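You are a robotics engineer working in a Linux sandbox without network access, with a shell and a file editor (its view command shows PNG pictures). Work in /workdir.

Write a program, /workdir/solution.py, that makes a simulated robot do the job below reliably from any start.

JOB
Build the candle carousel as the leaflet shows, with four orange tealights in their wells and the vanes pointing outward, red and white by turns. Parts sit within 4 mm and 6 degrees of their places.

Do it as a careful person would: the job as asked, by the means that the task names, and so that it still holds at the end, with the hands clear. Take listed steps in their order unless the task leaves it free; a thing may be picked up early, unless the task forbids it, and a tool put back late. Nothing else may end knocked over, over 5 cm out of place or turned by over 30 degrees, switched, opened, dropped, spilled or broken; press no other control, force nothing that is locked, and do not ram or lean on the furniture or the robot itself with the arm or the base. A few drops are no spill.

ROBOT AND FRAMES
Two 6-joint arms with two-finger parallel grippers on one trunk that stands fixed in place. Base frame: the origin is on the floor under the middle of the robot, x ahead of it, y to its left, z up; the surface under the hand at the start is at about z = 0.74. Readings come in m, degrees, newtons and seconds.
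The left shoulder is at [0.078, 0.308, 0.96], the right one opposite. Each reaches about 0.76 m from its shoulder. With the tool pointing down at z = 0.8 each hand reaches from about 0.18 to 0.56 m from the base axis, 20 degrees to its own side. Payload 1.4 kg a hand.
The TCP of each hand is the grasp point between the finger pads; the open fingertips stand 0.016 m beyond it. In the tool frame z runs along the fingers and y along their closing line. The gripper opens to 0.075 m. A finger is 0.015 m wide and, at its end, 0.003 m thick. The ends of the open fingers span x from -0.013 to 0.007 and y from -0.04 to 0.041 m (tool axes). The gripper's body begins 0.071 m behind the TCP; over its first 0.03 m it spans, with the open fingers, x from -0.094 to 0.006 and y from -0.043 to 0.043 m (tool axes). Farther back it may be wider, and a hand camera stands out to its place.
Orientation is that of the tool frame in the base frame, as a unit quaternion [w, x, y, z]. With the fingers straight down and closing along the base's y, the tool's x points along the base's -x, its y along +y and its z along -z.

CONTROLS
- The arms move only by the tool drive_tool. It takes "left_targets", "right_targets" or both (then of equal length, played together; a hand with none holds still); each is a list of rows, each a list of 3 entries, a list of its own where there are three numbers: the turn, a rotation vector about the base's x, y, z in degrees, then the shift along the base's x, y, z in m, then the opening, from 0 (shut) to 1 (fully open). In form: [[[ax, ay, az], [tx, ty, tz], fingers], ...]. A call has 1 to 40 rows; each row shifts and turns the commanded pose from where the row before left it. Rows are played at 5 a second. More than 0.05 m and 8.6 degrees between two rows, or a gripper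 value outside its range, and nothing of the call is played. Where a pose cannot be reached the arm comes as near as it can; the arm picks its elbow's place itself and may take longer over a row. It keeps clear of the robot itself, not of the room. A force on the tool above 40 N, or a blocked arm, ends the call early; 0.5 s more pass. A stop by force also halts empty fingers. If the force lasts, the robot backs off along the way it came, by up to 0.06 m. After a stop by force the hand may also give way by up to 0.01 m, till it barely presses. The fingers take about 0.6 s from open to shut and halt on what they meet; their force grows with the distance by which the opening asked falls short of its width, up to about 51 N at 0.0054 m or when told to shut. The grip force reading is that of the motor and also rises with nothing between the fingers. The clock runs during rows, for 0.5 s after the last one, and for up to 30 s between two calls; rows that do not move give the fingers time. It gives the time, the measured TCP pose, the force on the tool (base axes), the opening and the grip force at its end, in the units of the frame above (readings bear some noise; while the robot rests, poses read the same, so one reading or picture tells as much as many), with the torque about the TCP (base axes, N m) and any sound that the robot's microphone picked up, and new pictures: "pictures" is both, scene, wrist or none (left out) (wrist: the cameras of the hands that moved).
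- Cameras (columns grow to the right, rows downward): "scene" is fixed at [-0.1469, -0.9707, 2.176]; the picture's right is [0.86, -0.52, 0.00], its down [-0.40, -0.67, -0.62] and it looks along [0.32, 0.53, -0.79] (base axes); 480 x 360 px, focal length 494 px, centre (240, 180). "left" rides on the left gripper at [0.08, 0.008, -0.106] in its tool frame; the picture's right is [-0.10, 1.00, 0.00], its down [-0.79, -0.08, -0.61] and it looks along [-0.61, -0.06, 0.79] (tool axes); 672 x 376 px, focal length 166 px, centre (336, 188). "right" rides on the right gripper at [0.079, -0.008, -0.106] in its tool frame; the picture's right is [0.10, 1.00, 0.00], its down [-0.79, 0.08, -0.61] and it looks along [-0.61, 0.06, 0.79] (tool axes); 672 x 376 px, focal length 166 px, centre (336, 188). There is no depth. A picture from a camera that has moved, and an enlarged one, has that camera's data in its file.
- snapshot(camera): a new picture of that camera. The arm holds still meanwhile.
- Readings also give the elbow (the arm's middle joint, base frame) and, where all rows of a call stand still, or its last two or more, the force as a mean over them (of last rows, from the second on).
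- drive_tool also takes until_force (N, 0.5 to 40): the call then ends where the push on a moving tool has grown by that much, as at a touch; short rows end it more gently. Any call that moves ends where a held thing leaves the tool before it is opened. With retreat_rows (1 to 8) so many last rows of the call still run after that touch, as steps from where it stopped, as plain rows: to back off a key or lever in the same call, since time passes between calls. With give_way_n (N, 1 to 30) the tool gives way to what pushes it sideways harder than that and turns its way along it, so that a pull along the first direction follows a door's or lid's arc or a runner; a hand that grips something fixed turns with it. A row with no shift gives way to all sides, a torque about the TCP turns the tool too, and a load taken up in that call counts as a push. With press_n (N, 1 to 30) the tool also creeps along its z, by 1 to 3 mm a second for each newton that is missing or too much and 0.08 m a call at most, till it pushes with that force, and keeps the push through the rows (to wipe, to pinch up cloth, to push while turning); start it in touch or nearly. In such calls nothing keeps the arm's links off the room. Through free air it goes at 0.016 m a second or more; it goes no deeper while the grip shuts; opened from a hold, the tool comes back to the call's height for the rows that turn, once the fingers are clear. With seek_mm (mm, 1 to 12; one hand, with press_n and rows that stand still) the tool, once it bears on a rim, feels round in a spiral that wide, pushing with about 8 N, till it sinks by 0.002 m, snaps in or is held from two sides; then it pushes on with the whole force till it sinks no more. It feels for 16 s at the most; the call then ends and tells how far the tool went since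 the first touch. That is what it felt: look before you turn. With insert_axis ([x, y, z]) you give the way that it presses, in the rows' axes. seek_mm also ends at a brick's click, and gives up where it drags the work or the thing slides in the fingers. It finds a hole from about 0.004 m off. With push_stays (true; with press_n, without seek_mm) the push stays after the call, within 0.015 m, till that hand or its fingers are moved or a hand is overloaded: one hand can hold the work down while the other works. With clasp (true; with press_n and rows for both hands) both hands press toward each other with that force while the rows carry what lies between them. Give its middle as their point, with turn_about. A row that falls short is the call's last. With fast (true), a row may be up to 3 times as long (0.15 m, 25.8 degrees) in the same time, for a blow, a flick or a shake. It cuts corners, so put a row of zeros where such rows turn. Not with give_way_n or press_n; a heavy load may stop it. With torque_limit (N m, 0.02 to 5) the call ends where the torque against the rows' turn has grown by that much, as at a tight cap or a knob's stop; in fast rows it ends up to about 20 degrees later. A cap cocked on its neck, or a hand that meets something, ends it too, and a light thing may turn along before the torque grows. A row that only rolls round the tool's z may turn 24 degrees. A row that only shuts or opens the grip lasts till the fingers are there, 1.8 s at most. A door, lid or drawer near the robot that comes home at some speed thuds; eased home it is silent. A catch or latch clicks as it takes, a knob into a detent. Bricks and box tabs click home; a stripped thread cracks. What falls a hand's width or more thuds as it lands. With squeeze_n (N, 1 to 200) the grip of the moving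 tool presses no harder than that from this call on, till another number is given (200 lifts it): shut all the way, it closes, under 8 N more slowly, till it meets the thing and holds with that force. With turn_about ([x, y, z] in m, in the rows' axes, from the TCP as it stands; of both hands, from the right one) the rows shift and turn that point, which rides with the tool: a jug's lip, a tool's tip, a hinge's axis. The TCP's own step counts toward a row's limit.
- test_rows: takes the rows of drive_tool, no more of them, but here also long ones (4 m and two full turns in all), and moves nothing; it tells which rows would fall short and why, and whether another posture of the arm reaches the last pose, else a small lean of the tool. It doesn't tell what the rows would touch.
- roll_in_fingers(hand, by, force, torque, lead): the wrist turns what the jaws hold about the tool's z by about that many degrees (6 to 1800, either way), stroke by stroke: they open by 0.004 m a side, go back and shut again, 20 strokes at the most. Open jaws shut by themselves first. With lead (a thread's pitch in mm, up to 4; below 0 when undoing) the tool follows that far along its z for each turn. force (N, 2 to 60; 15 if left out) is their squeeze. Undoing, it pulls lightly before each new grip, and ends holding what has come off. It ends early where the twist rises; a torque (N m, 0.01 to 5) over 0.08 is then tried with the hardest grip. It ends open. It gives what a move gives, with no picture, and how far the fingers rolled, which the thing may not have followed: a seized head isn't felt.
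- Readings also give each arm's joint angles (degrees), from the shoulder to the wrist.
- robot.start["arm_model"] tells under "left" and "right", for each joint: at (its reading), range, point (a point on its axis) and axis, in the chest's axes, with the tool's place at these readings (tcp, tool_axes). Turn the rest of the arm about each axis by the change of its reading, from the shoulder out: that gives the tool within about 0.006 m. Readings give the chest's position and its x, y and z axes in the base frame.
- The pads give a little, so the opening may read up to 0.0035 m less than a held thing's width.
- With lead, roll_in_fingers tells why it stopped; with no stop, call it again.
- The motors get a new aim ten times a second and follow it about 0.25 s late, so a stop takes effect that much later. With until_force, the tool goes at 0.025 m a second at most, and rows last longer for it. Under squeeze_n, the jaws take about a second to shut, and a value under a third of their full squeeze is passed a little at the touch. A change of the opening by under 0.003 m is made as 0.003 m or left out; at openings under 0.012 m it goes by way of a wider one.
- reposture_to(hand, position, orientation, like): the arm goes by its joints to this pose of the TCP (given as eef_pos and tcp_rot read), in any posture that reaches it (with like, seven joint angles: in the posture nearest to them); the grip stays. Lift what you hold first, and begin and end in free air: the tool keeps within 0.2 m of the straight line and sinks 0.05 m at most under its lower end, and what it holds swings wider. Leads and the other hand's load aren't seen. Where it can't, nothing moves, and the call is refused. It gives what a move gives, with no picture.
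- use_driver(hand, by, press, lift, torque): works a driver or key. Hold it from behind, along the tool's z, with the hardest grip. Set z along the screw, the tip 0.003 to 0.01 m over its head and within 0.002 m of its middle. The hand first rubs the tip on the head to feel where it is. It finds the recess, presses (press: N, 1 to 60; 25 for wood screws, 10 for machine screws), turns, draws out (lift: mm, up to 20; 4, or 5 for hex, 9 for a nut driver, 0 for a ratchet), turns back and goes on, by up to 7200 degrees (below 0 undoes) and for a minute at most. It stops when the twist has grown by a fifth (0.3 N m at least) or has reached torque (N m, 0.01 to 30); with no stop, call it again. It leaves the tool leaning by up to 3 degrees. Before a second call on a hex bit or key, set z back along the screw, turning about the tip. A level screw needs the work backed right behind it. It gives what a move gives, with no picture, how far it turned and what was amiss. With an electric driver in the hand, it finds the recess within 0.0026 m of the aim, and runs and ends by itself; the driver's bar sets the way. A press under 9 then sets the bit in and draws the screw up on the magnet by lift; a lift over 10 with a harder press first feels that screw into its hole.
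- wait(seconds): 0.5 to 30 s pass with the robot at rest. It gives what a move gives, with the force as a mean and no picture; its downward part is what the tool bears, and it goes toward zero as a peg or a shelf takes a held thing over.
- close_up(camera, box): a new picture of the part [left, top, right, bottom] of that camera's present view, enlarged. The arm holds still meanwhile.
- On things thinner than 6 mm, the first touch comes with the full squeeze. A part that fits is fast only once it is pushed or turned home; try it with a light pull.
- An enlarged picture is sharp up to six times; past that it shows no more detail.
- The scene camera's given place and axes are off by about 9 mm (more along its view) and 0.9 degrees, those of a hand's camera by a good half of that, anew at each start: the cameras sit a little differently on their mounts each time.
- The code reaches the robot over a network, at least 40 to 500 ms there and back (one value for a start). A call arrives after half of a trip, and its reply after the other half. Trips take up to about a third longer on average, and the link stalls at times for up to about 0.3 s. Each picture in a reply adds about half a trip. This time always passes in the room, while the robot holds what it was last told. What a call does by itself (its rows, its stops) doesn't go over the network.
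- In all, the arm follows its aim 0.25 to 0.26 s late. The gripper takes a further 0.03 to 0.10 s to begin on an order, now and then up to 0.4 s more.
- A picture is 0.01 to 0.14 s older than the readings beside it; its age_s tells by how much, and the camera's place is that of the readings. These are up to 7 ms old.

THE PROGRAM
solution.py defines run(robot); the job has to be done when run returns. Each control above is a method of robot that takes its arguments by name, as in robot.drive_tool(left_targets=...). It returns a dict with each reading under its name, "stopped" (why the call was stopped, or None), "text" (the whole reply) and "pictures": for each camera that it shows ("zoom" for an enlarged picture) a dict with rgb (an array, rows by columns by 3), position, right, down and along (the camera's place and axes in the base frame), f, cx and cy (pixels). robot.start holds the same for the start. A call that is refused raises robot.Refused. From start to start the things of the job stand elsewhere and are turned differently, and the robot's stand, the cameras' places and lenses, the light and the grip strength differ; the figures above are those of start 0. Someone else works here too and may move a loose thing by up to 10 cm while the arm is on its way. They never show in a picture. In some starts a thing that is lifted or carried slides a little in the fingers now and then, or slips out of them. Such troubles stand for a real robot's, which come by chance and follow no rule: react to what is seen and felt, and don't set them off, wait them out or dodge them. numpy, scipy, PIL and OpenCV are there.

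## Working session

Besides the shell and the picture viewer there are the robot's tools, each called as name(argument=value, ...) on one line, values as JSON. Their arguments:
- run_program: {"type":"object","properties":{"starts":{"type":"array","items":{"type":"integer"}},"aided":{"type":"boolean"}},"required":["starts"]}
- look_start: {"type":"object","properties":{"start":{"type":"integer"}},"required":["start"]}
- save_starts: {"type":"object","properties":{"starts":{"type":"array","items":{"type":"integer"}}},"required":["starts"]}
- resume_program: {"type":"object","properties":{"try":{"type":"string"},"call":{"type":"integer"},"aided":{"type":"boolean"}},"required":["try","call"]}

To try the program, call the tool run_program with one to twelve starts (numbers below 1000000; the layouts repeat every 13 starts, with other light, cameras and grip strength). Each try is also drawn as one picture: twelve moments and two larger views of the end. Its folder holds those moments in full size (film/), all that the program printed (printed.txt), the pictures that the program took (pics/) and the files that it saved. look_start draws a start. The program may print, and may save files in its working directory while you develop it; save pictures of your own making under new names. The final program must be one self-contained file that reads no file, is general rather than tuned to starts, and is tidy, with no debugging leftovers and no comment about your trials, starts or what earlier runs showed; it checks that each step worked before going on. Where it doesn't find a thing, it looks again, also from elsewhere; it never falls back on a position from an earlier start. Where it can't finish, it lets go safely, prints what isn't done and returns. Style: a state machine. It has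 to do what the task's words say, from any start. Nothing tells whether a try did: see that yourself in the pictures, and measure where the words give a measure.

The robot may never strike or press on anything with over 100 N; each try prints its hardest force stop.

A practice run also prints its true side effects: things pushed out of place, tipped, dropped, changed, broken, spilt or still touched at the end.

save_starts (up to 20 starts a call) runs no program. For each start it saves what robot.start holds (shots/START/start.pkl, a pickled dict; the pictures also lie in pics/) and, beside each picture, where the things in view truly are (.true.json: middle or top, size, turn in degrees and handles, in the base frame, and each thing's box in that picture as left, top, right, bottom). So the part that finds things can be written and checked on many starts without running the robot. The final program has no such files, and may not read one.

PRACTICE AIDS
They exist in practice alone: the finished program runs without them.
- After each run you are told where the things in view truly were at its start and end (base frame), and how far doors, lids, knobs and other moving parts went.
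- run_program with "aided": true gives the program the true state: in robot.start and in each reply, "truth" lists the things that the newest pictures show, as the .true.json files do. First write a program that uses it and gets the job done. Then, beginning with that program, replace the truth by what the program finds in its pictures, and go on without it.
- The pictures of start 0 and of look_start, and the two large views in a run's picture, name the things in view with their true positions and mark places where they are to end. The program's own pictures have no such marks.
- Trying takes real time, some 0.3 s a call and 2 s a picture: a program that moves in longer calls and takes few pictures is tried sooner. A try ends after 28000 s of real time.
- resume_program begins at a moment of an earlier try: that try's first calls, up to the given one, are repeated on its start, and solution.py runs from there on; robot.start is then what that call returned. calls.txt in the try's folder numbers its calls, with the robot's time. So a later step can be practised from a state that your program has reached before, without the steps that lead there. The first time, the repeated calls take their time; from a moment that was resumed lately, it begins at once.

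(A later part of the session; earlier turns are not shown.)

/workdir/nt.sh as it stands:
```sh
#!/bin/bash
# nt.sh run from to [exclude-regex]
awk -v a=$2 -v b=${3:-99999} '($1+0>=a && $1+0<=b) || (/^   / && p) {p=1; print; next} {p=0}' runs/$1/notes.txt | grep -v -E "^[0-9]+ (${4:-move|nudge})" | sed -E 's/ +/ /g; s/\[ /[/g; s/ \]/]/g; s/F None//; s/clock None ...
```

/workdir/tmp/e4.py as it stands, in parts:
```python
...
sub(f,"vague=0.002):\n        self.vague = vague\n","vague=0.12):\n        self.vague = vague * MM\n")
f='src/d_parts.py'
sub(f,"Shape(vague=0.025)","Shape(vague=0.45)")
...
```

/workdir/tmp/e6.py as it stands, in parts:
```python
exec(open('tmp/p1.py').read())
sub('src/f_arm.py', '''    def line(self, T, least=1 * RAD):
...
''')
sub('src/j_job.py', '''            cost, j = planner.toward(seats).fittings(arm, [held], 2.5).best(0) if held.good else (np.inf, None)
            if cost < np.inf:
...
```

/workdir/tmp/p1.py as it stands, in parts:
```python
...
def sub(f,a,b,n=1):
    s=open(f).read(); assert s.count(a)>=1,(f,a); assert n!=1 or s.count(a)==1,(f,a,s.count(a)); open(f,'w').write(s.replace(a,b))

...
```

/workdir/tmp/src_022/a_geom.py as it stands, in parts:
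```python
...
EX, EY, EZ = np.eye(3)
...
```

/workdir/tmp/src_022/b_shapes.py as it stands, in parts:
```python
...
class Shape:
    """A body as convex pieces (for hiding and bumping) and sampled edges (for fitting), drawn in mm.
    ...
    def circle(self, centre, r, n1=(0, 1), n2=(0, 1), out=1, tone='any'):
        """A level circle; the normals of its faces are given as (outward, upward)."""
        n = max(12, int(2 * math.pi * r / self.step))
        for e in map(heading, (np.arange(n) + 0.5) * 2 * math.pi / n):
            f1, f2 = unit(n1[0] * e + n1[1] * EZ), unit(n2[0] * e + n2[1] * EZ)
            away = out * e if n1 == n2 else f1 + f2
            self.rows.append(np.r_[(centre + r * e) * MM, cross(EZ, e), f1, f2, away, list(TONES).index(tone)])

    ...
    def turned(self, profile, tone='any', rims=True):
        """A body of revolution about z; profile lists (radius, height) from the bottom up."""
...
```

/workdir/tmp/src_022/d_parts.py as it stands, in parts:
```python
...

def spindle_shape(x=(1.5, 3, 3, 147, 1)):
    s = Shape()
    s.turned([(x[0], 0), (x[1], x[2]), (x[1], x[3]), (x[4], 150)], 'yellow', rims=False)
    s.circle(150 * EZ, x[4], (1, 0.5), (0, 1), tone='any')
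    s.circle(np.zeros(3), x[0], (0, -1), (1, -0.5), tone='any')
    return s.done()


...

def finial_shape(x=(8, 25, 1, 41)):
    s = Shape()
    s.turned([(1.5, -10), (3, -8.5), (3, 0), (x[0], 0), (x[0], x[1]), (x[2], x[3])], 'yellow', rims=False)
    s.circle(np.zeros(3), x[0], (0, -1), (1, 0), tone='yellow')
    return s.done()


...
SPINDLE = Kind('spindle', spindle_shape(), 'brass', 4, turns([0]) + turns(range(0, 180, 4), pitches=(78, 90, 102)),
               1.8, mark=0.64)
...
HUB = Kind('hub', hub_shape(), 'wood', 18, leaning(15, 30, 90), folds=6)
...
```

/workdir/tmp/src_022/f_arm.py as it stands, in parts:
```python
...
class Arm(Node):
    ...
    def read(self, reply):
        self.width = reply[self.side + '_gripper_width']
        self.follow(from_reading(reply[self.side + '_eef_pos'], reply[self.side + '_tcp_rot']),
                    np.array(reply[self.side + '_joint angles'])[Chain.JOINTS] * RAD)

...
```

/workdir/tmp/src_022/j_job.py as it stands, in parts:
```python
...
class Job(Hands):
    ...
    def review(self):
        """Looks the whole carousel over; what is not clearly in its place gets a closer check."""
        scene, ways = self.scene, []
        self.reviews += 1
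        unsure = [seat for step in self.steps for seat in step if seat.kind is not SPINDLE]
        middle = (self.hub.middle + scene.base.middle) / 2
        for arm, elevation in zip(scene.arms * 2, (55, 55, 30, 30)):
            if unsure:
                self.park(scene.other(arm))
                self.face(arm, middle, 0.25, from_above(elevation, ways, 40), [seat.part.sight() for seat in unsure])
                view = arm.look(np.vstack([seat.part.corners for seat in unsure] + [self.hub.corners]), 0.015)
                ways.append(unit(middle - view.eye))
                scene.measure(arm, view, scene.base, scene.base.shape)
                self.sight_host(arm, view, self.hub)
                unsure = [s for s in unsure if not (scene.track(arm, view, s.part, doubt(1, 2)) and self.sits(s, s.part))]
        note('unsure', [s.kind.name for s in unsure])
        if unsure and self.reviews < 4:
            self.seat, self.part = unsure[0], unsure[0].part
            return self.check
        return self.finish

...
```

View /workdir/runs/022_start2/film.png

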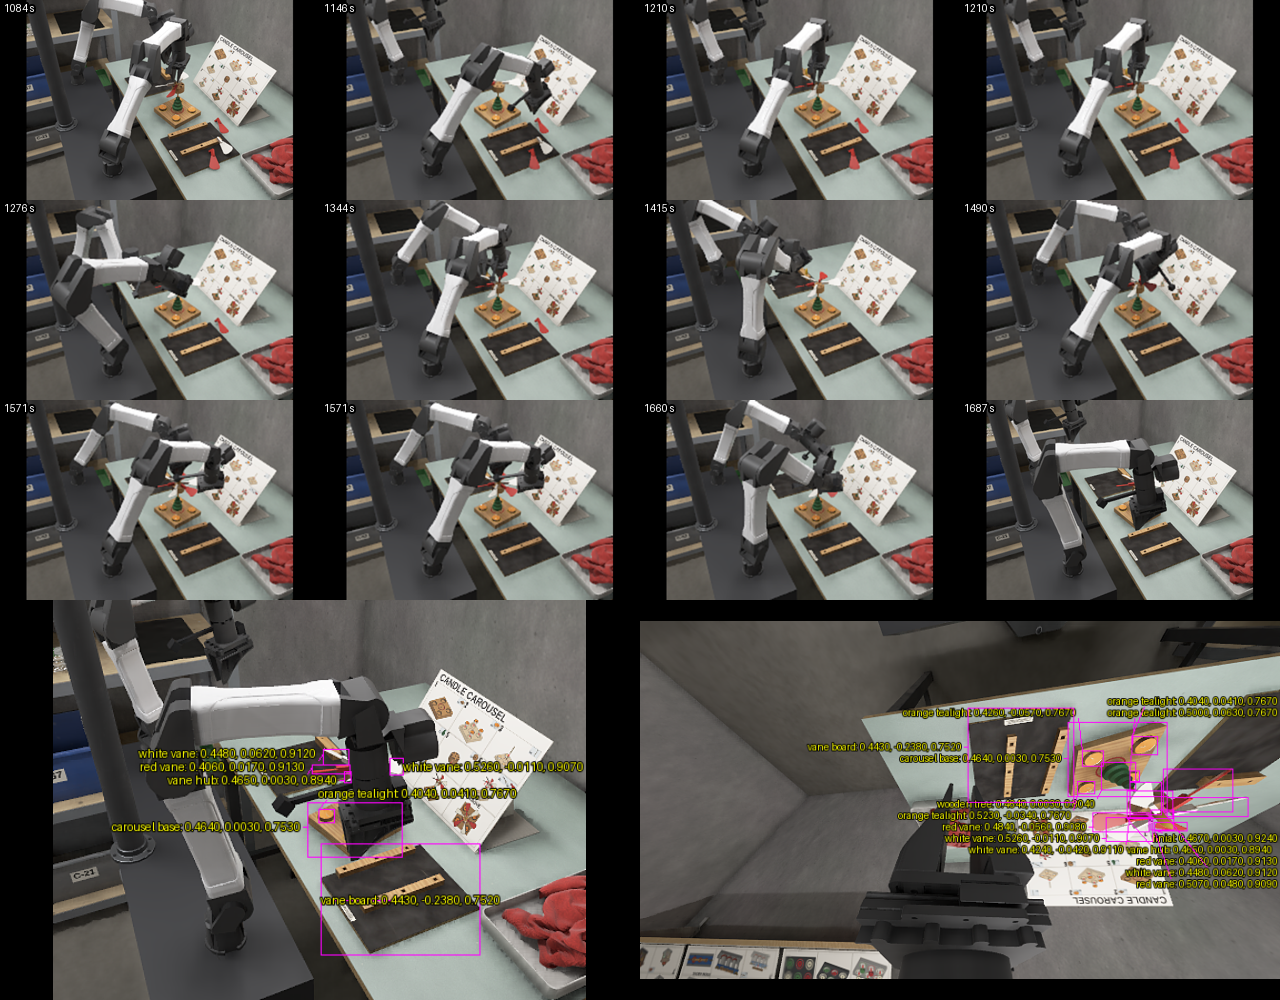

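```bash
cd /workdir && W=170 ./nt.sh 022_start2 961 1000 "nudge|find|steer|things|inspect|seated" | cut -c1-150 | tail -62 | grep -v "measure.*\(tealight\|base\)" | tail -45
```

```text
970 measure left red vane ok sup 0.79 shown 0.93 sur 17.9 r 0.20 [1.1 -0.26 -2.69 0.83 0.88 -0.09]
971 move left [-49.06 -13.75 -27.58 83.41 -28.66 -1.27] [-0.24 0.69 -0.93 -0.12 0.11 -0.48]
972 move right [70.64 8.77 35.1 -95.25 2.95 6.66] [-0.12 0.6 -0.38 -0.26 0.13 0.04]
973 measure right hub ok sup 0.97 shown 0.69 sur 3.6 r 0.25 [3.85 0.37 2.71 0.43 -0.45 -0.27]
973 measure right hub ok sup 0.96 shown 0.87 sur 1.0 r 0.25 [1.45 0.35 -0.16 0.09 -0.02 -0.05]
973 unsure ['hub']
973 state CHECK hub  real 549 cpu 35
974 measure left spindle ok sup 1.00 shown 0.16 sur 3.5 r 0.54 [3.86 -7.08 -4.89 -0.08 0.08 -0.06]
974 measure left hub NO sup 0.69 shown 0.48 sur -1.0 r 0.51 [0.06 -4.37 0.24 -0.22 -0.4 -0.26]
974 track hub 1.03 0.95 [0.76 -5.72 -0.27 -0.63 -1.19 1.39]
975 measure right spindle ok sup 0.97 shown 0.20 sur 5.0 r 0.27 [1.35 -1.17 -0.19 -0.25 -0.11 -0.05]
975 measure right hub ok sup 0.93 shown 0.88 sur 2.6 r 0.25 [2.03 0.45 -0.11 0.14 -0.01 -0.05]
976 move left [44.31 36.85 -12.68 -64.64 -16.68 -35.34] [0.05 -0.05 -0.37 0.42 0.1 0.2]
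977 measure left spindle NO sup 0.00 shown 0.00 sur -1.0 r 0.21 [-2.24 -0.6 -1.92 0.07 0.26 -0.04]
977 track spindle 0.76 0.75 [-9.51 -2.05 -3.38 -2.36 4.37 5.89]
977 measure left hub NO sup 0.43 shown 0.43 sur -1.0 r 0.16 [-2.6 -1.22 0.42 -0.08 0.35 -0.22]
977 track hub 0.91 0.88 [-2.58 -1.43 3.19 -0.12 0.2 -0.47]
978 move right [-33.98 9.98 -12.55 6.17 -11.85 59.85] [0.14 -0.12 0.59 -0.44 0.65 -0.83]
979 measure right spindle NO sup 1.00 shown 0.07 sur -1.0 r 0.21 [1.61 1.65 -1.12 0.06 -0.07 0.07]
979 track spindle 1.01 1.0 [0.45 1.21 -1.54 -0.22 0.6 -0.54]
979 measure right hub ok sup 0.89 shown 0.38 sur 1.7 r 0.17 [0.94 1.16 2.32 0.45 -0.27 0.01]
979 state REVIEW hub  real 560 cpu 37
980 move right [-36.69 -18.62 -24.32 90.03 7.82 -65.54] [0.4 -0.26 0.56 -0.06 -0.11 0.37]
981 move left [4.97 -12.66 -0.81 13.68 26.97 -21.76] [-0.21 -0.42 -0.17 -0.06 -0.08 0.12]
982 measure left hub NO sup 0.62 shown 0.61 sur -1.0 r 0.29 [-0.87 -0.26 1.06 0.09 -0.09 -0.03]
982 track hub 0.93 0.89 [-1.44 -1.65 -0.21 -1.22 -0.37 -0.36]
982 track tealight 1.0 1.0 [1. -3.38 -10.7 -0.25 0.95 -3.06]
982 track tealight 1.0 1.0 [0.83 -1.34 -0.96 1.12 -1.07 2.56]
982 track tealight 1.0 1.0 [0.64 -2.61 -4.09 1.38 0.12 -0.09]
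982 measure left tree ok sup 0.86 shown 0.52 sur 1.2 r 0.36 [-0.16 -0.44 -0.24 -0.01 0.06 0.02]
982 measure left hub ok sup 0.91 shown 0.56 sur 5.8 r 0.29 [-0.25 -0.88 -0.08 0.01 -0.07 -0.04]
982 measure left red vane ok sup 0.96 shown 0.93 sur 2.3 r 0.32 [-0.15 0.53 0.51 -0.19 0.12 -0.15]
982 measure left white vane ok sup 0.94 shown 1.11 sur 1.1 r 0.30 [-0.79 -0. 0.73 -0.16 0.16 0.11]
982 measure left red vane ok sup 0.99 shown 1.06 sur 4.1 r 0.25 [-0.17 0.95 0.92 0.12 0.32 -0.09]
982 measure left white vane ok sup 0.85 shown 1.11 sur 13.4 r 0.24 [0.32 -0.39 1.09 0.26 0.02 0.03]
982 measure left red vane ok sup 0.91 shown 1.12 sur 14.7 r 0.27 [0.41 2.58 0.7 0.05 0.12 0.14]
982 measure left white vane ok sup 0.89 shown 0.95 sur 5.6 r 0.31 [0.49 1.17 0.55 -0. 0.04 -0.29]
982 measure left finial ok sup 0.91 shown 0.60 sur 2.9 r 0.26 [-0.25 -0.49 -0.15 0.02 0.08 0.05]
983 move left [-48.82 -24.48 15.47 50.71 -9.71 57.1] [-0.06 0.22 -0.33 -0.15 0.19 -0.03]
984 move right [46.62 21.94 -3.42 -53.26 -10.06 33.64] [0.1 -0.28 -0.01 -0.07 0.09 0.04]
985 measure right hub NO sup 0.35 shown 0.39 sur -1.0 r 0.22 [0.44 0.36 -0.22 -0.06 -0.01 0.02]
985 track hub 1.06 1.0 [3.96 2.89 -1.76 0.72 0.5 -2.59]
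985 unsure []
985 state FINISH hub  real 573 cpu 39
986 move right [-46.98 -21.14 2.66 53.76 10.45 -34.21] [-0.19 -0.66 0.98 0.03 -0.03 -0.]
```

```bash
cd /workdir && cat > tmp/e7.py <<'EOF'
exec(open('tmp/p1.py').read())
sub('src/j_job.py', "for seat in step if seat.kind is not SPINDLE]", "for seat in step if seat.kind not in (SPINDLE, HUB)]")
sub('src/d_parts.py', '''def spindle_shape(x=(1.5, 3, 3, 147, 1)):
    s = Shape()
    s.turned([(x[0], 0), (x[1], x[2]), (x[1], x[3]), (x[4], 150)], 'yellow', rims=False)
    s.circle(150 * EZ, x[4], (1, 0.5), (0, 1), tone='any')
    s.circle(np.zeros(3), x[0], (0, -1), (1, -0.5), tone='any')''', '''def spindle_shape():
    s = Shape()
    s.turned([(1.5, 0), (3, 3), (3, 147), (1, 150)], 'yellow', rims=False)
    s.circle(150 * EZ, 1, (1, 0.5), (0, 1), tone='any')
    s.circle(np.zeros(3), 1.5, (0, -1), (1, -0.5), tone='any')''')
sub('src/d_parts.py', '''def finial_shape(x=(8, 25, 1, 41)):
    s = Shape()
    s.turned([(1.5, -10), (3, -8.5), (3, 0), (x[0], 0), (x[0], x[1]), (x[2], x[3])], 'yellow', rims=False)
    s.circle(np.zeros(3), x[0], (0, -1), (1, 0), tone='yellow')''', '''def finial_shape():
    s = Shape()
    s.turned([(1.5, -10), (3, -8.5), (3, 0), (8, 0), (8, 25), (1, 41)], 'yellow', rims=False)
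    s.circle(np.zeros(3), 8, (0, -1), (1, 0), tone='yellow')''')
EOF
./py tmp/e7.py && ./py build.py dev && nproc && free -g | head -2 && df -h /workdir | tail -1 && du -sh runs
```

```text
dev 2505 lines
2
               total        used        free      shared  buff/cache   available
Mem:               3           0           3           0           0           3
/dev/vda        252G  2.2G   79G   3% /
742M	runs
```

run_program(starts=[0,1,3,4,5,6], aided=true)

```text
start 0: the program ran to its end; ended at 153 s after 65 calls; force stops 0; side effects: none; picture: runs/023_start0/film.png
truly, at the start (base frame, m): carousel base middle [0.471, -0.081, 0.753], turned -163.0 degrees; spindle middle [0.581, 0.295, 0.826], turned -88.0 degrees; wooden tree middle [0.393, 0.147, 0.787], turned 177.0 degrees; vane hub middle [0.504, 0.146, 0.764], turned 6.0 degrees; finial middle [0.583, 0.225, 0.786], turned -88.0 degrees; orange tealight middle [0.347, 0.252, 0.753], turned 85.0 degrees; orange tealight middle [0.413, 0.207, 0.756], turned 8.0 degrees; orange tealight middle [0.472, 0.322, 0.756], turned -46.0 degrees; orange tealight middle [0.535, 0.232, 0.756], turned -134.0 degrees; red vane middle [0.364, -0.262, 0.756], turned 18.0 degrees; white vane middle [0.467, -0.268, 0.765], turned -92.0 degrees; red vane middle [0.464, -0.38, 0.765], turned -92.0 degrees; white vane middle [0.309, -0.376, 0.751], turned 139.0 degrees; red vane middle [0.556, -0.3, 0.752], turned 175.0 degrees; white vane middle [0.544, -0.383, 0.765], turned -92.0 degrees; vane board middle [0.461, -0.326, 0.752], turned -92.0 degrees
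truly, at the end (base frame, m): carousel base middle [0.471, -0.081, 0.753], turned -163.0 degrees; spindle middle [0.581, 0.295, 0.826], turned -88.0 degrees; wooden tree middle [0.393, 0.147, 0.787], turned 177.0 degrees; vane hub middle [0.504, 0.146, 0.764], turned 6.0 degrees; finial middle [0.583, 0.225, 0.786], turned -88.0 degrees; orange tealight middle [0.347, 0.252, 0.753], turned 85.0 degrees; orange tealight middle [0.413, 0.207, 0.756], turned 8.0 degrees; orange tealight middle [0.472, 0.322, 0.756], turned -46.0 degrees; orange tealight middle [0.535, 0.232, 0.756], turned -134.0 degrees; red vane middle [0.364, -0.262, 0.756], turned 18.0 degrees; white vane middle [0.467, -0.268, 0.765], turned -92.0 degrees; red vane middle [0.464, -0.38, 0.765], turned -92.0 degrees; white vane middle [0.309, -0.376, 0.751], turned 139.0 degrees; red vane middle [0.556, -0.3, 0.752], turned 175.0 degrees; white vane middle [0.544, -0.383, 0.765], turned -92.0 degrees; spindle board middle [0.489, 0.213, 0.755], turned -88.0 degrees
ast):
  File "solution.py", line 2494, in run
    job.run(getattr(job, state))
    ~~~~~~~^^^^^^^^^^^^^^^^^^^^^
  File "solution.py", line 2158, in run
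    state = state()
  File "solution.py", line 2274, in locate
    self.look_round(arm, part)
    ~~~~~~~~~~~~~~~^^^^^^^^^^^
  File "solution.py", line 1883, in look_round
    if view.inside(view.project(points)[0]).all() and hidden_share(scene, arm, arm.T, np.zeros((0, 3)), points, thing) < 0.25:
                                                      ~~~~~~~~~~~~^^^^^^^^^^^^^^^^^^^^^^^^^^^^^^^^^^^^^^^^^^^^^^^^^^^^
  File "solution.py", line 1544, in hidden_share
    hidden = (np.linalg.norm(eye + along[..., None] * rays[:, None] - balls, axis=2) < Arm.RADII).any(1)
              ^^^^^^^^^^^^^^^^^^^^^^^^^^^^^^^^^^^^^^^^^^^^^^^^^^^^^^^^^^^^^^^^^^^^^^^^^^^^^^^^^^
ValueError: operands could not be broadcast together with shapes (60,0) (14,)

start 1: the program ran to its end; ended at 170 s after 70 calls; force stops 0; side effects: none; picture: runs/023_start1/film.png
truly, at the start (base frame, m): carousel base middle [0.466, -0.062, 0.753], turned -63.0 degrees; spindle middle [0.555, 0.294, 0.826], turned -89.0 degrees; wooden tree middle [0.344, 0.145, 0.787], turned 173.0 degrees; vane hub middle [0.463, 0.114, 0.764], turned 57.0 degrees; finial middle [0.554, 0.225, 0.786], turned -89.0 degrees; orange tealight middle [0.313, 0.308, 0.752], turned 77.0 degrees; orange tealight middle [0.421, 0.266, 0.756], turned -72.0 degrees; orange tealight middle [0.486, 0.297, 0.756], turned 112.0 degrees; orange tealight middle [0.495, 0.202, 0.756], turned 75.0 degrees; red vane middle [0.312, -0.291, 0.751], turned 170.0 degrees; white vane middle [0.458, -0.282, 0.765], turned -89.0 degrees; red vane middle [0.46, -0.394, 0.765], turned -89.0 degrees; white vane middle [0.365, -0.436, 0.752], turned -117.0 degrees; red vane middle [0.542, -0.293, 0.756], turned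 32.0 degrees; white vane middle [0.548, -0.402, 0.756], turned -37.0 degrees; spindle board middle [0.461, 0.215, 0.755], turned -89.0 degrees
truly, at the end (base frame, m): carousel base middle [0.466, -0.062, 0.753], turned -63.0 degrees; spindle middle [0.555, 0.294, 0.826], turned -89.0 degrees; wooden tree middle [0.344, 0.145, 0.787], turned 173.0 degrees; vane hub middle [0.463, 0.114, 0.764], turned 57.0 degrees; finial middle [0.554, 0.225, 0.786], turned -89.0 degrees; orange tealight middle [0.313, 0.308, 0.752], turned 77.0 degrees; orange tealight middle [0.421, 0.266, 0.756], turned -72.0 degrees; orange tealight middle [0.486, 0.297, 0.756], turned 112.0 degrees; orange tealight middle [0.495, 0.202, 0.756], turned 75.0 degrees; red vane middle [0.312, -0.291, 0.751], turned 170.0 degrees; white vane middle [0.458, -0.282, 0.765], turned -89.0 degrees; red vane middle [0.46, -0.394, 0.765], turned -89.0 degrees; white vane middle [0.365, -0.436, 0.752], turned -117.0 degrees; red vane middle [0.542, -0.293, 0.756], turned 32.0 degrees; white vane middle [0.548, -0.402, 0.756], turned -37.0 degrees; spindle board middle [0.461, 0.215, 0.755], turned -89.0 degrees
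ast):
  File "solution.py", line 2494, in run
    job.run(getattr(job, state))
    ~~~~~~~^^^^^^^^^^^^^^^^^^^^^
  File "solution.py", line 2158, in run
    state = state()
  File "solution.py", line 2274, in locate
    self.look_round(arm, part)
    ~~~~~~~~~~~~~~~^^^^^^^^^^^
  File "solution.py", line 1883, in look_round
    if view.inside(view.project(points)[0]).all() and hidden_share(scene, arm, arm.T, np.zeros((0, 3)), points, thing) < 0.25:
                                                      ~~~~~~~~~~~~^^^^^^^^^^^^^^^^^^^^^^^^^^^^^^^^^^^^^^^^^^^^^^^^^^^^
  File "solution.py", line 1544, in hidden_share
    hidden = (np.linalg.norm(eye + along[..., None] * rays[:, None] - balls, axis=2) < Arm.RADII).any(1)
              ^^^^^^^^^^^^^^^^^^^^^^^^^^^^^^^^^^^^^^^^^^^^^^^^^^^^^^^^^^^^^^^^^^^^^^^^^^^^^^^^^^
ValueError: operands could not be broadcast together with shapes (60,0) (14,)

start 3: the program ran to its end; ended at 154 s after 68 calls; force stops 0; side effects: none; picture: runs/023_start3/film.png
truly, at the start (base frame, m): carousel base middle [0.541, 0.082, 0.753], turned -92.0 degrees; spindle middle [0.607, 0.465, 0.826], turned -94.0 degrees; wooden tree middle [0.51, 0.297, 0.787], turned 170.0 degrees; vane hub middle [0.391, 0.317, 0.764], turned 51.0 degrees; finial middle [0.601, 0.396, 0.786], turned -94.0 degrees; orange tealight middle [0.437, 0.522, 0.753], turned -52.0 degrees; orange tealight middle [0.366, 0.454, 0.753], turned -93.0 degrees; orange tealight middle [0.498, 0.469, 0.756], turned -12.0 degrees; orange tealight middle [0.549, 0.405, 0.756], turned 50.0 degrees; red vane middle [0.378, -0.052, 0.756], turned -22.0 degrees; white vane middle [0.506, -0.086, 0.756], turned -8.0 degrees; red vane middle [0.509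, -0.194, 0.765], turned -89.0 degrees; white vane middle [0.429, -0.195, 0.765], turned -89.0 degrees; red vane middle [0.587, -0.081, 0.765], turned -89.0 degrees; white vane middle [0.589, -0.193, 0.765], turned -89.0 degrees; spindle board middle [0.507, 0.394, 0.755], turned -94.0 degrees
truly, at the end (base frame, m): carousel base middle [0.541, 0.082, 0.753], turned -92.0 degrees; spindle middle [0.607, 0.465, 0.826], turned -94.0 degrees; wooden tree middle [0.51, 0.297, 0.787], turned 170.0 degrees; vane hub middle [0.391, 0.317, 0.764], turned 51.0 degrees; finial middle [0.601, 0.396, 0.786], turned -94.0 degrees; orange tealight middle [0.437, 0.522, 0.753], turned -52.0 degrees; orange tealight middle [0.366, 0.454, 0.753], turned -93.0 degrees; orange tealight middle [0.498, 0.469, 0.756], turned -12.0 degrees; orange tealight middle [0.549, 0.405, 0.756], turned 50.0 degrees; red vane middle [0.378, -0.052, 0.756], turned -22.0 degrees; white vane middle [0.506, -0.086, 0.756], turned -8.0 degrees; red vane middle [0.509, -0.194, 0.765], turned -89.0 degrees; white vane middle [0.429, -0.195, 0.765], turned -89.0 degrees; red vane middle [0.587, -0.081, 0.765], turned -89.0 degrees; white vane middle [0.589, -0.193, 0.765], turned -89.0 degrees; spindle board middle [0.507, 0.394, 0.755], turned -94.0 degrees
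ast):
  File "solution.py", line 2494, in run
    job.run(getattr(job, state))
    ~~~~~~~^^^^^^^^^^^^^^^^^^^^^
  File "solution.py", line 2158, in run
    state = state()
  File "solution.py", line 2274, in locate
    self.look_round(arm, part)
    ~~~~~~~~~~~~~~~^^^^^^^^^^^
  File "solution.py", line 1883, in look_round
    if view.inside(view.project(points)[0]).all() and hidden_share(scene, arm, arm.T, np.zeros((0, 3)), points, thing) < 0.25:
                                                      ~~~~~~~~~~~~^^^^^^^^^^^^^^^^^^^^^^^^^^^^^^^^^^^^^^^^^^^^^^^^^^^^
  File "solution.py", line 1544, in hidden_share
    hidden = (np.linalg.norm(eye + along[..., None] * rays[:, None] - balls, axis=2) < Arm.RADII).any(1)
              ^^^^^^^^^^^^^^^^^^^^^^^^^^^^^^^^^^^^^^^^^^^^^^^^^^^^^^^^^^^^^^^^^^^^^^^^^^^^^^^^^^
ValueError: operands could not be broadcast together with shapes (60,0) (14,)

start 4: the program ran to its end; ended at 633 s after 237 calls; force stops 0; side effects: none; picture: runs/023_start4/film.png
truly, at the start (base frame, m): carousel base middle [0.475, 0.121, 0.753], turned 96.0 degrees; spindle middle [0.555, 0.483, 0.826], turned -90.0 degrees; wooden tree middle [0.335, 0.206, 0.758], turned -11.0 degrees; vane hub middle [0.606, 0.328, 0.761], turned -158.0 degrees; finial middle [0.554, 0.413, 0.786], turned -90.0 degrees; orange tealight middle [0.37, 0.508, 0.756], turned 99.0 degrees; orange tealight middle [0.321, 0.426, 0.754], turned -23.0 degrees; orange tealight middle [0.487, 0.482, 0.756], turned -13.0 degrees; orange tealight middle [0.41, 0.401, 0.756], turned -120.0 degrees; red vane middle [0.365, 0.002, 0.753], turned -8.0 degrees; white vane middle [0.464, -0.087, 0.765], turned -90.0 degrees; red vane middle [0.464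, -0.199, 0.765], turned -90.0 degrees; white vane middle [0.38, -0.237, 0.752], turned -85.0 degrees; red vane middle [0.612, -0.084, 0.749], turned -109.0 degrees; white vane middle [0.544, -0.199, 0.765], turned -90.0 degrees; spindle board middle [0.46, 0.405, 0.755], turned -90.0 degrees
truly, at the end (base frame, m): carousel base middle [0.475, 0.121, 0.753], turned 96.0 degrees; spindle middle [0.555, 0.483, 0.826], turned -90.0 degrees; wooden tree middle [0.335, 0.206, 0.758], turned -11.0 degrees; vane hub middle [0.606, 0.328, 0.761], turned -158.0 degrees; finial middle [0.554, 0.413, 0.786], turned -90.0 degrees; orange tealight middle [0.37, 0.508, 0.756], turned 99.0 degrees; orange tealight middle [0.321, 0.426, 0.754], turned -23.0 degrees; orange tealight middle [0.487, 0.482, 0.756], turned -13.0 degrees; orange tealight middle [0.41, 0.401, 0.756], turned -120.0 degrees; red vane middle [0.365, 0.002, 0.753], turned -8.0 degrees; white vane middle [0.464, -0.087, 0.765], turned -90.0 degrees; red vane middle [0.464, -0.199, 0.765], turned -90.0 degrees; white vane middle [0.38, -0.237, 0.752], turned -85.0 degrees; red vane middle [0.612, -0.084, 0.749], turned -109.0 degrees; white vane middle [0.544, -0.199, 0.765], turned -90.0 degrees; spindle board middle [0.46, 0.405, 0.755], turned -90.0 degrees
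ast):
  File "solution.py", line 2494, in run
    job.run(getattr(job, state))
    ~~~~~~~^^^^^^^^^^^^^^^^^^^^^
  File "solution.py", line 2158, in run
    state = state()
  File "solution.py", line 2274, in locate
    self.look_round(arm, part)
    ~~~~~~~~~~~~~~~^^^^^^^^^^^
  File "solution.py", line 1883, in look_round
    if view.inside(view.project(points)[0]).all() and hidden_share(scene, arm, arm.T, np.zeros((0, 3)), points, thing) < 0.25:
                                                      ~~~~~~~~~~~~^^^^^^^^^^^^^^^^^^^^^^^^^^^^^^^^^^^^^^^^^^^^^^^^^^^^
  File "solution.py", line 1544, in hidden_share
    hidden = (np.linalg.norm(eye + along[..., None] * rays[:, None] - balls, axis=2) < Arm.RADII).any(1)
              ^^^^^^^^^^^^^^^^^^^^^^^^^^^^^^^^^^^^^^^^^^^^^^^^^^^^^^^^^^^^^^^^^^^^^^^^^^^^^^^^^^
ValueError: operands could not be broadcast together with shapes (60,0) (14,)

start 5: the program ran to its end; ended at 122 s after 55 calls; force stops 0; side effects: none; picture: runs/023_start5/film.png
truly, at the start (base frame, m): carousel base middle [0.479, 0.01, 0.753], turned -95.0 degrees; spindle middle [0.57, 0.41, 0.826], turned -81.0 degrees; wooden tree middle [0.601, 0.19, 0.778], turned 134.0 degrees; vane hub middle [0.498, 0.203, 0.763], turned 48.0 degrees; finial middle [0.579, 0.341, 0.786], turned -81.0 degrees; orange tealight middle [0.381, 0.403, 0.756], turned -117.0 degrees; orange tealight middle [0.346, 0.31, 0.753], turned -29.0 degrees; orange tealight middle [0.453, 0.377, 0.756], turned -45.0 degrees; orange tealight middle [0.471, 0.305, 0.756], turned 94.0 degrees; red vane middle [0.319, -0.152, 0.756], turned 174.0 degrees; white vane middle [0.464, -0.187, 0.765], turned -90.0 degrees; red vane middle [0.464, -0.299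, 0.765], turned -90.0 degrees; white vane middle [0.323, -0.312, 0.752], turned -147.0 degrees; red vane middle [0.544, -0.187, 0.765], turned -90.0 degrees; white vane middle [0.544, -0.299, 0.765], turned -90.0 degrees; spindle board middle [0.488, 0.318, 0.755], turned -81.0 degrees
truly, at the end (base frame, m): carousel base middle [0.479, 0.01, 0.753], turned -95.0 degrees; spindle middle [0.57, 0.41, 0.826], turned -81.0 degrees; wooden tree middle [0.601, 0.19, 0.778], turned 134.0 degrees; vane hub middle [0.498, 0.203, 0.763], turned 48.0 degrees; finial middle [0.579, 0.341, 0.786], turned -81.0 degrees; orange tealight middle [0.381, 0.403, 0.756], turned -117.0 degrees; orange tealight middle [0.346, 0.31, 0.753], turned -29.0 degrees; orange tealight middle [0.453, 0.377, 0.756], turned -45.0 degrees; orange tealight middle [0.471, 0.305, 0.756], turned 94.0 degrees; red vane middle [0.319, -0.152, 0.756], turned 174.0 degrees; white vane middle [0.464, -0.187, 0.765], turned -90.0 degrees; red vane middle [0.464, -0.299, 0.765], turned -90.0 degrees; white vane middle [0.323, -0.312, 0.752], turned -147.0 degrees; red vane middle [0.544, -0.187, 0.765], turned -90.0 degrees; white vane middle [0.544, -0.299, 0.765], turned -90.0 degrees; spindle board middle [0.488, 0.318, 0.755], turned -81.0 degrees
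ast):
  File "solution.py", line 2494, in run
    job.run(getattr(job, state))
    ~~~~~~~^^^^^^^^^^^^^^^^^^^^^
  File "solution.py", line 2158, in run
    state = state()
  File "solution.py", line 2274, in locate
    self.look_round(arm, part)
    ~~~~~~~~~~~~~~~^^^^^^^^^^^
  File "solution.py", line 1883, in look_round
    if view.inside(view.project(points)[0]).all() and hidden_share(scene, arm, arm.T, np.zeros((0, 3)), points, thing) < 0.25:
                                                      ~~~~~~~~~~~~^^^^^^^^^^^^^^^^^^^^^^^^^^^^^^^^^^^^^^^^^^^^^^^^^^^^
  File "solution.py", line 1544, in hidden_share
    hidden = (np.linalg.norm(eye + along[..., None] * rays[:, None] - balls, axis=2) < Arm.RADII).any(1)
              ^^^^^^^^^^^^^^^^^^^^^^^^^^^^^^^^^^^^^^^^^^^^^^^^^^^^^^^^^^^^^^^^^^^^^^^^^^^^^^^^^^
ValueError: operands could not be broadcast together with shapes (60,0) (14,)

start 6: the program ran to its end; ended at 164 s after 69 calls; force stops 0; side effects: none; picture: runs/023_start6/film.png
truly, at the start (base frame, m): carousel base middle [0.369, 0.014, 0.753], turned 104.0 degrees; spindle middle [0.508, 0.386, 0.826], turned -92.0 degrees; wooden tree middle [0.468, 0.224, 0.787], turned 156.0 degrees; vane hub middle [0.308, 0.226, 0.764], turned -26.0 degrees; finial middle [0.505, 0.316, 0.786], turned -92.0 degrees; orange tealight middle [0.401, 0.427, 0.755], turned -55.0 degrees; orange tealight middle [0.358, 0.342, 0.756], turned 86.0 degrees; orange tealight middle [0.468, 0.415, 0.756], turned 8.0 degrees; orange tealight middle [0.444, 0.342, 0.756], turned 122.0 degrees; red vane middle [0.322, -0.123, 0.753], turned -158.0 degrees; white vane middle [0.414, -0.187, 0.765], turned -90.0 degrees; red vane middle [0.414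, -0.299, 0.765], turned -90.0 degrees; white vane middle [0.288, -0.313, 0.752], turned -164.0 degrees; red vane middle [0.539, -0.176, 0.757], turned 121.0 degrees; white vane middle [0.494, -0.299, 0.765], turned -90.0 degrees; vane board middle [0.41, -0.245, 0.752], turned -90.0 degrees
truly, at the end (base frame, m): carousel base middle [0.369, 0.014, 0.753], turned 104.0 degrees; spindle middle [0.508, 0.386, 0.826], turned -92.0 degrees; wooden tree middle [0.468, 0.224, 0.787], turned 156.0 degrees; vane hub middle [0.308, 0.226, 0.764], turned -26.0 degrees; finial middle [0.505, 0.316, 0.786], turned -92.0 degrees; orange tealight middle [0.401, 0.427, 0.755], turned -55.0 degrees; orange tealight middle [0.358, 0.342, 0.756], turned 86.0 degrees; orange tealight middle [0.468, 0.415, 0.756], turned 8.0 degrees; orange tealight middle [0.444, 0.342, 0.756], turned 122.0 degrees; red vane middle [0.322, -0.123, 0.753], turned -158.0 degrees; white vane middle [0.414, -0.187, 0.765], turned -90.0 degrees; red vane middle [0.414, -0.299, 0.765], turned -90.0 degrees; white vane middle [0.288, -0.313, 0.752], turned -164.0 degrees; red vane middle [0.539, -0.176, 0.757], turned 121.0 degrees; white vane middle [0.494, -0.299, 0.765], turned -90.0 degrees; spindle board middle [0.411, 0.311, 0.755], turned -92.0 degrees
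ast):
  File "solution.py", line 2494, in run
    job.run(getattr(job, state))
    ~~~~~~~^^^^^^^^^^^^^^^^^^^^^
  File "solution.py", line 2158, in run
    state = state()
  File "solution.py", line 2274, in locate
    self.look_round(arm, part)
    ~~~~~~~~~~~~~~~^^^^^^^^^^^
  File "solution.py", line 1883, in look_round
    if view.inside(view.project(points)[0]).all() and hidden_share(scene, arm, arm.T, np.zeros((0, 3)), points, thing) < 0.25:
                                                      ~~~~~~~~~~~~^^^^^^^^^^^^^^^^^^^^^^^^^^^^^^^^^^^^^^^^^^^^^^^^^^^^
  File "solution.py", line 1544, in hidden_share
    hidden = (np.linalg.norm(eye + along[..., None] * rays[:, None] - balls, axis=2) < Arm.RADII).any(1)
              ^^^^^^^^^^^^^^^^^^^^^^^^^^^^^^^^^^^^^^^^^^^^^^^^^^^^^^^^^^^^^^^^^^^^^^^^^^^^^^^^^^
ValueError: operands could not be broadcast together with shapes (60,0) (14,)
```

```bash
cd /workdir && cat tmp/cp.py && for s in 0 1 3 4 5 6; do grep -h "state\|missing\|setback\|plan" runs/023_start$s/notes.txt | cut -c1-110 | tr '\n' '|' | sed 's/state //g; s/None//g'; echo; done; grep "find" runs/023_start4/notes.txt | awk '{print $3,$4}' | sed 's/ [0-9].*//' | sort | uniq -c; sed -n '/^class View/,/^class Fit/p' src/c_sight.py | head -60
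```

```text
import sys; sys.path.insert(0,'/workdir')
from rp import *
def at(run,n,own=False):
    m=module(run,own); m.Dev.robot=Player(entries(path(run)),n,n); m.Dev.out=sys.stdout
    job,state=m.restore(f'{path(run)}/cp_{n}.pkl'); m.Dev.job=job; m.Dev.robot.start=m.Dev.first; m.Dev.hook=lambda *a:None
    return m,job
0 GET_BEARINGS  clock 0.0 real 0 cpu 1|23 GET_BEARINGS  clock  real 30 cpu 2|45 SURVEY  clock  real 56 cpu 3|60 missing []|60 CHOOSE  clock  real 90 cpu 13|60 plan tealight 0 1.51 0 left|60 LOCATE tealight clock  real 91 cpu 13|
0 GET_BEARINGS  clock 0.0 real 0 cpu 1|23 GET_BEARINGS  clock  real 28 cpu 2|46 SURVEY  clock  real 57 cpu 4|64 missing []|64 CHOOSE  clock  real 100 cpu 14|64 plan tealight 0 1.17 0 left|64 LOCATE tealight clock  real 100 cpu 15|
0 GET_BEARINGS  clock 0.0 real 0 cpu 1|23 GET_BEARINGS  clock  real 28 cpu 2|46 SURVEY  clock  real 54 cpu 4|63 missing []|63 CHOOSE  clock  real 90 cpu 13|63 plan tealight 0 0.92 0 left|63 LOCATE tealight clock  real 90 cpu 13|
0 GET_BEARINGS  clock 0.0 real 0 cpu 1|23 GET_BEARINGS  clock  real 28 cpu 2|45 SURVEY  clock  real 55 cpu 3|191 missing ['spindle board', 'tealight', 'tealight']|191 CHOOSE  clock  real 334 cpu 58|231 plan tealight 0 0.97 0 left|231 LOCATE tealight clock  real 403 cpu 65|
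0 GET_BEARINGS  clock 0.0 real 0 cpu 1|23 GET_BEARINGS  clock  real 27 cpu 2|45 SURVEY  clock  real 52 cpu 3|50 missing []|50 CHOOSE  clock  real 70 cpu 11|50 plan tealight 0 0.21 0 left|50 LOCATE tealight clock  real 70 cpu 12|
0 GET_BEARINGS  clock 0.0 real 0 cpu 1|23 GET_BEARINGS  clock  real 30 cpu 3|45 SURVEY  clock  real 57 cpu 5|63 missing []|63 CHOOSE  clock  real 99 cpu 16|63 plan tealight 0 0.05 0 left|63 LOCATE tealight clock  real 99 cpu 16|
      1 base
      1 finial
      1 hub
      1 leaflet
     10 red vane
     17 spindle
     55 spindle board
     87 tealight
      1 tree
      8 vane board
     38 white vane
class View(Lens):
    """One picture; cast is its camera's colour cast, as red over green and green over blue."""

    UNSEEN = 0.3
    TABLE_TINT = np.array([-0.06, 0.06])

    def __init__(self, picture, C, cast=(0, 0)):
        super().__init__(C, picture['f'], picture['rgb'].shape[1::-1], (picture['cx'], picture['cy']))
        self.rgb = cv2.GaussianBlur(picture['rgb'].astype(np.float32), (0, 0), 0.7)
        self.cast, self.maps = cast, {}

    def chroma(self):
        r, g, b = np.moveaxis(np.log(cv2.GaussianBlur(self.rgb, (0, 0), 0.8) + 8), 2, 0)
        return r - g - float(self.cast[0]), g - b - float(self.cast[1]), np.exp(np.maximum(r, g)) - 8

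    def table_cast(self, P):
        """The colour cast, taken from a grid of points most of which lie on the pale table top."""
        rg, gb, light = (self.sample(x, self.project(P)[0], 0) for x in self.chroma())
        tints, tint = np.stack([rg, gb], -1)[(light > 100) & (light < 245)], self.TABLE_TINT
        for window in (0.25, 0.12, 0.06):
            near = tints[np.abs(tints - tint).max(1) < window]
            tint = np.median(near, axis=0) if len(near) else tint
        return self.cast + tint - self.TABLE_TINT

    def chance(self, colour):
        """For each pixel, how well it has the colour."""
        if not self.maps:
            rg, gb, light = self.chroma()
            grey = ramp(np.abs(gb - 0.05), 0.16, 0.11) * ramp(rg, 0.17, 0.11)
            warm = ramp(rg + gb, 0.24, 0.36) * ramp(rg - gb, 0.35, 0.2)
            self.maps = {'red': ramp(rg - gb, 0.2, 0.4) * ramp(rg, 0.3, 0.45),
                         'green': ramp(rg, -0.17, -0.28),
                         'wood': warm * ramp(gb, 0.75, 0.6) * ramp(light, 30, 50),
                         'wax': warm * ramp(light + 60 * ramp(rg, 0.32, 0.42), 150, 195) * ramp(rg, 0.03, 0.08),
                         'brass': ramp(gb, 0.5, 0.7),
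                         'white': np.maximum(grey * ramp(rg, -0.04, -0.01) * ramp(light, 100, 135),
                                             ramp(self.rgb[..., 0], 238, 250) * ramp(self.rgb[..., 2], 205, 220)),
                         'black': ramp(light, 120, 95) * ramp(np.abs(rg) + np.abs(gb), 0.35, 0.25)}
        return self.maps[colour]

    def sample(self, image, uv, outside=None):
        uv = np.asarray(uv, np.float32)
        border = cv2.BORDER_REPLICATE if outside is None else cv2.BORDER_CONSTANT
        return cv2.remap(image, uv[..., 0], uv[..., 1], cv2.INTER_LINEAR, borderMode=border, borderValue=outside or 0)

    def field(self, colour, P, masks):
        """The colour's chance at a grid of points; undecided where the picture doesn't show them."""
        chance = self.chance(colour).copy()
        for pieces, T in masks:
            chance[self.silhouette(pieces, T) > 0] = self.UNSEEN
        uv = self.project(P)[0]
        rows, columns = np.array(uv.shape[:2]) // 2
        stride = np.linalg.norm(uv[rows, columns] - uv[rows, columns - 1])
        return self.sample(cv2.GaussianBlur(chance, (0, 0), np.clip(0.4 * stride, 0.3, 6)), uv, self.UNSEEN)

    def find_edges(self, uv, n, tone, reach):
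        """Along each normal: offsets and strengths of the three clearest colour steps."""
        pitch = max(0.5, reach / 16)
        s = np.arange(-reach - 2 * pitch, reach + 2.5 * pitch, pitch)
        line = uv[:, None] + s[:, None] * n[:, None]
```

```bash
cd /workdir && grep "find\|move" runs/023_start4/notes.txt | sed -n 14,60p | cut -c1-90; cat rp.py | sed -n 1,80p
```

```text
32 move right [  0.68 -10.68  22.91 -27.48  17.    -7.7 ] [ 0.09  0.6  -0.79  0.59  0.3   
36 move right [  3.86  17.3  -32.81  23.28  22.81 -12.54] [0.07 0.07 0.21 0.23 0.1  0.12]
40 move right [  5.59 -24.34  55.07 -62.38 -11.1  -57.25] [ 0.01  0.01 -0.23  0.42  0.09  
42 move right [-21.38  11.04 -29.37  39.16 -52.2  -20.63] [-0.06 -0.43  0.36 -0.17 -0.23 -
44 move right [  5.17  -0.98  28.66 -47.87   5.48 157.12] [ 0.03  0.13  0.22 -0.28  0.25 -
46 move right [ -22.31  -20.08  -19.43   78.18   37.53 -130.94] [ 0.11  0.16 -0.72  0.58  
47 find leaflet 0.55 [0.7  0.16 0.75]
47 find vane board 0.23 [ 0.29 -0.07  0.75]
47 find spindle board 0.25 [ 0.29 -0.07  0.75]
48 move right [ -7.23 -23.9   33.88 -15.1   -1.63   9.12] [ 0.05 -0.24  0.61 -0.37 -0.05  
49 find vane board 0.56 [ 0.46 -0.14  0.75]
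49 find spindle board 0.55 [ 0.46 -0.15  0.75]
50 move right [ 19.9   26.13 -21.77  -9.67  -7.19 -18.75] [ 0.08 -0.17  0.08  0.01  0.03  
51 find vane board 0.12 [ 0.53 -0.12  0.75]
51 find vane board 0 None
51 find spindle board 0.12 [ 0.53 -0.13  0.75]
51 find spindle board 0 None
52 move right [-24.03  10.36 -13.39  -1.15   7.    19.3 ] [ 0.05  0.06 -0.28 -0.43  0.13  
53 find vane board 0 None
53 find spindle board 0 None
54 move right [ 25.38  16.27 -27.42  16.76  -6.35  96.73] [ 0.05  0.18 -0.43  0.21 -0.22 -
55 find vane board 0 None
55 find spindle board 0 None
56 move right [ -3.99 -33.22  45.35 -17.1   10.87  38.27] [ 0.05  0.05 -0.39  0.43  0.1   
57 find vane board 0.45 [ 0.46 -0.16  0.75]
57 find spindle board 0.52 [ 0.46 -0.17  0.75]
58 move right [-39.31 -13.4   -2.81  48.13  -5.17 -84.48] [-0.36 -0.05  0.34 -0.28 -0.22 -
59 move left [  7.24  16.   -12.16 -16.89  27.28 -14.52] [ 0.1  -0.18  0.17 -0.11  0.19  0
60 find vane board 0.58 [0.46 0.41 0.75]
60 find white vane 0.39 [0.34 0.42 0.76]
61 move left [-15.27  -3.17  14.75   1.74 -40.05  12.07] [ 0.14 -0.39  0.53  0.01  0.26  0
62 find white vane 0.42 [0.33 0.42 0.76]
63 move left [ -2.4   -7.98  14.23 -23.81  11.98  83.97] [-0.07 -0.19  0.13 -0.11  0.01 -0
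64 find spindle board 0.13 [0.12 0.42 0.75]
64 find white vane 0.43 [0.33 0.4  0.76]
65 move left [ 19.92  26.14 -18.8  -26.71 -19.57 -12.81] [ 0.11 -0.15  0.1  -0.13  0.18  0
67 move left [-8.48  0.75 -6.56  3.95 22.93 27.37] [ 0.08  0.16 -0.26  0.2  -0.03  0.06]
69 move left [  6.14  -2.06 -16.72  37.07 -19.   -43.42] [ 0.01 -0.5   0.18 -0.15  0.15  0
70 find white vane 0.48 [0.34 0.39 0.77]
71 move left [-15.97   2.8    4.38  20.14  -6.6  -60.3 ] [-0.02  0.1   0.19 -0.25  0.15  0
72 find white vane 0.43 [0.32 0.37 0.77]
73 move left [ 18.28 -24.36  31.07 -19.36  14.95   7.38] [ 0.06  0.16  0.18 -0.44 -0.17  0
74 find white vane 0.36 [0.33 0.42 0.76]
75 move left [  3.82  18.41 -22.04  20.06  -0.66  -3.58] [ 0.   -0.27  0.42 -0.36 -0.19 -0
76 find white vane 0.42 [0.33 0.41 0.76]
77 move left [ -0.72  23.52 -33.05 -14.74  16.14 -28.43] [ 0.06  0.26 -0.59  0.48  0.23  0
79 move left [-16.07   3.16  -3.07  -6.5  -26.59  88.82] [-0.1   0.36 -0.98  0.5  -0.22 -0
"""Offline replay: rp.replay(run, upto, hook) runs the try's own solution.py on its log."""
from dev import *
import io,os
class Done(BaseException): pass
def entries(run):
    out=[]
    with open(run+'/log.pkl','rb') as f:
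        while True:
            try: out.append(pickle.load(f))
            except Exception: break
    return out
def dec(rep):
    rep=dict(rep); rep['pictures']={c:{**p,'rgb':cv2.imdecode(p['rgb'],1)[...,::-1].copy()} for c,p in rep['pictures'].items()}; return rep
class Refused(Exception): pass
class Player:
    Refused=Refused
    def __init__(s,L,n,upto): s.L={e[0]:e for e in L}; s.n=n; s.upto=upto; s.truth={}; s.last={}; s.start=dec(L[0][3])
    def __getattr__(s,name):
        if name.startswith('_'): raise AttributeError(name)
        def call(**k):
            s.n+=1
            if s.n>s.upto or s.n>max(s.L): raise Done()
            if s.n not in s.L: raise Refused('replayed')
            e=s.L[s.n]
            if e[1]!=name: print('DESYNC',s.n,e[1],name); raise Done()
            rep=dec(e[3]); s.last=rep
            if rep.get('truth'): s.truth=rep['truth']
            return rep
        return call
def path(run): return run if '/' in str(run) else (f'runs/{run}' if '_' in str(run) else glob.glob(f'runs/{int(run):03d}_*')[0])
def module(run,own=True):
    import types
    m=types.ModuleType('sol'); sys.modules['sol']=m
    exec(compile(open(path(run)+'/solution.py' if own else 'solution.py').read(),'solution.py','exec'),m.__dict__); return m
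def checkpoints(run): return sorted(int(os.path.basename(f)[3:-4]) for f in glob.glob(path(run)+'/cp_*.pkl'))
def replay(run,first,upto,hook=None,own=True,quiet=True,m=None):
    m=m or module(run,own); n=max(c for c in checkpoints(run) if c<first or c==min(checkpoints(run)))
    m.Dev.robot=Player(entries(path(run)),n,upto); m.Dev.out=io.StringIO() if quiet else sys.stdout
    job,state=m.restore(f'{path(run)}/cp_{n}.pkl'); m.Dev.job=job; m.Dev.robot.start=m.Dev.first
    m.Dev.hook=lambda tag,*a: hook and hook(m,m.Dev.robot.n,tag,*a)
    try: job.run(getattr(job,state))
    except Done: pass
    return m,job
def overlays(run,calls,own=True):
    ims={}
    def hook(m,n,tag,*a):
        if n in calls and tag in('measure','inspect','track','find'):
            fr=sys._getframe(3); view=fr.f_locals.get('view'); sc=m.Dev.job.scene
            ims[n]=(view,[(t.shape,t.T) for t in sc.things if t.known]+[(m.jaws(x.width),x.T) for x in sc.arms],view.C.copy())
    for n in calls:
        if n not in ims: m,job=replay(run,n,max(c for c in calls if c<n+25),hook,own)
    out=[]
    for n in calls:
        if n not in ims: continue
        view,items,C=ims[n]; view.C=C; im=np.clip(view.rgb,0,255).astype(np.uint8).copy()
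        for k,it in enumerate(items):
            _,P,uv,nn,tone,ol=view.edge_points(*it,[b for b in items if b is not it])
            for p in uv: cv2.circle(im,tuple(int(x) for x in p*16),14,[(0,255,0),(0,255,255),(255,0,255),(0,0,255)][k%4],-1,cv2.LINE_AA,4)
        out.append((n,im))
    return out
if __name__=='__main__':
    run=sys.argv[1]; calls=[int(x) for x in sys.argv[2].split(',')]; mode=sys.argv[3] if len(sys.argv)>3 else 'over'
    if mode=='raw':
        L={e[0]:e for e in entries(path(run))}; out=[(n,list(dec(L[n][3])['pictures'].values())[0]['rgb']) for n in calls]
    else: out=overlays(run,calls)
    k=len(out); show([i for n,i in out],1 if k==1 else 2 if k<=6 else 3,1.0 if k<=6 else 0.7,[str(n) for n,i in out])
```

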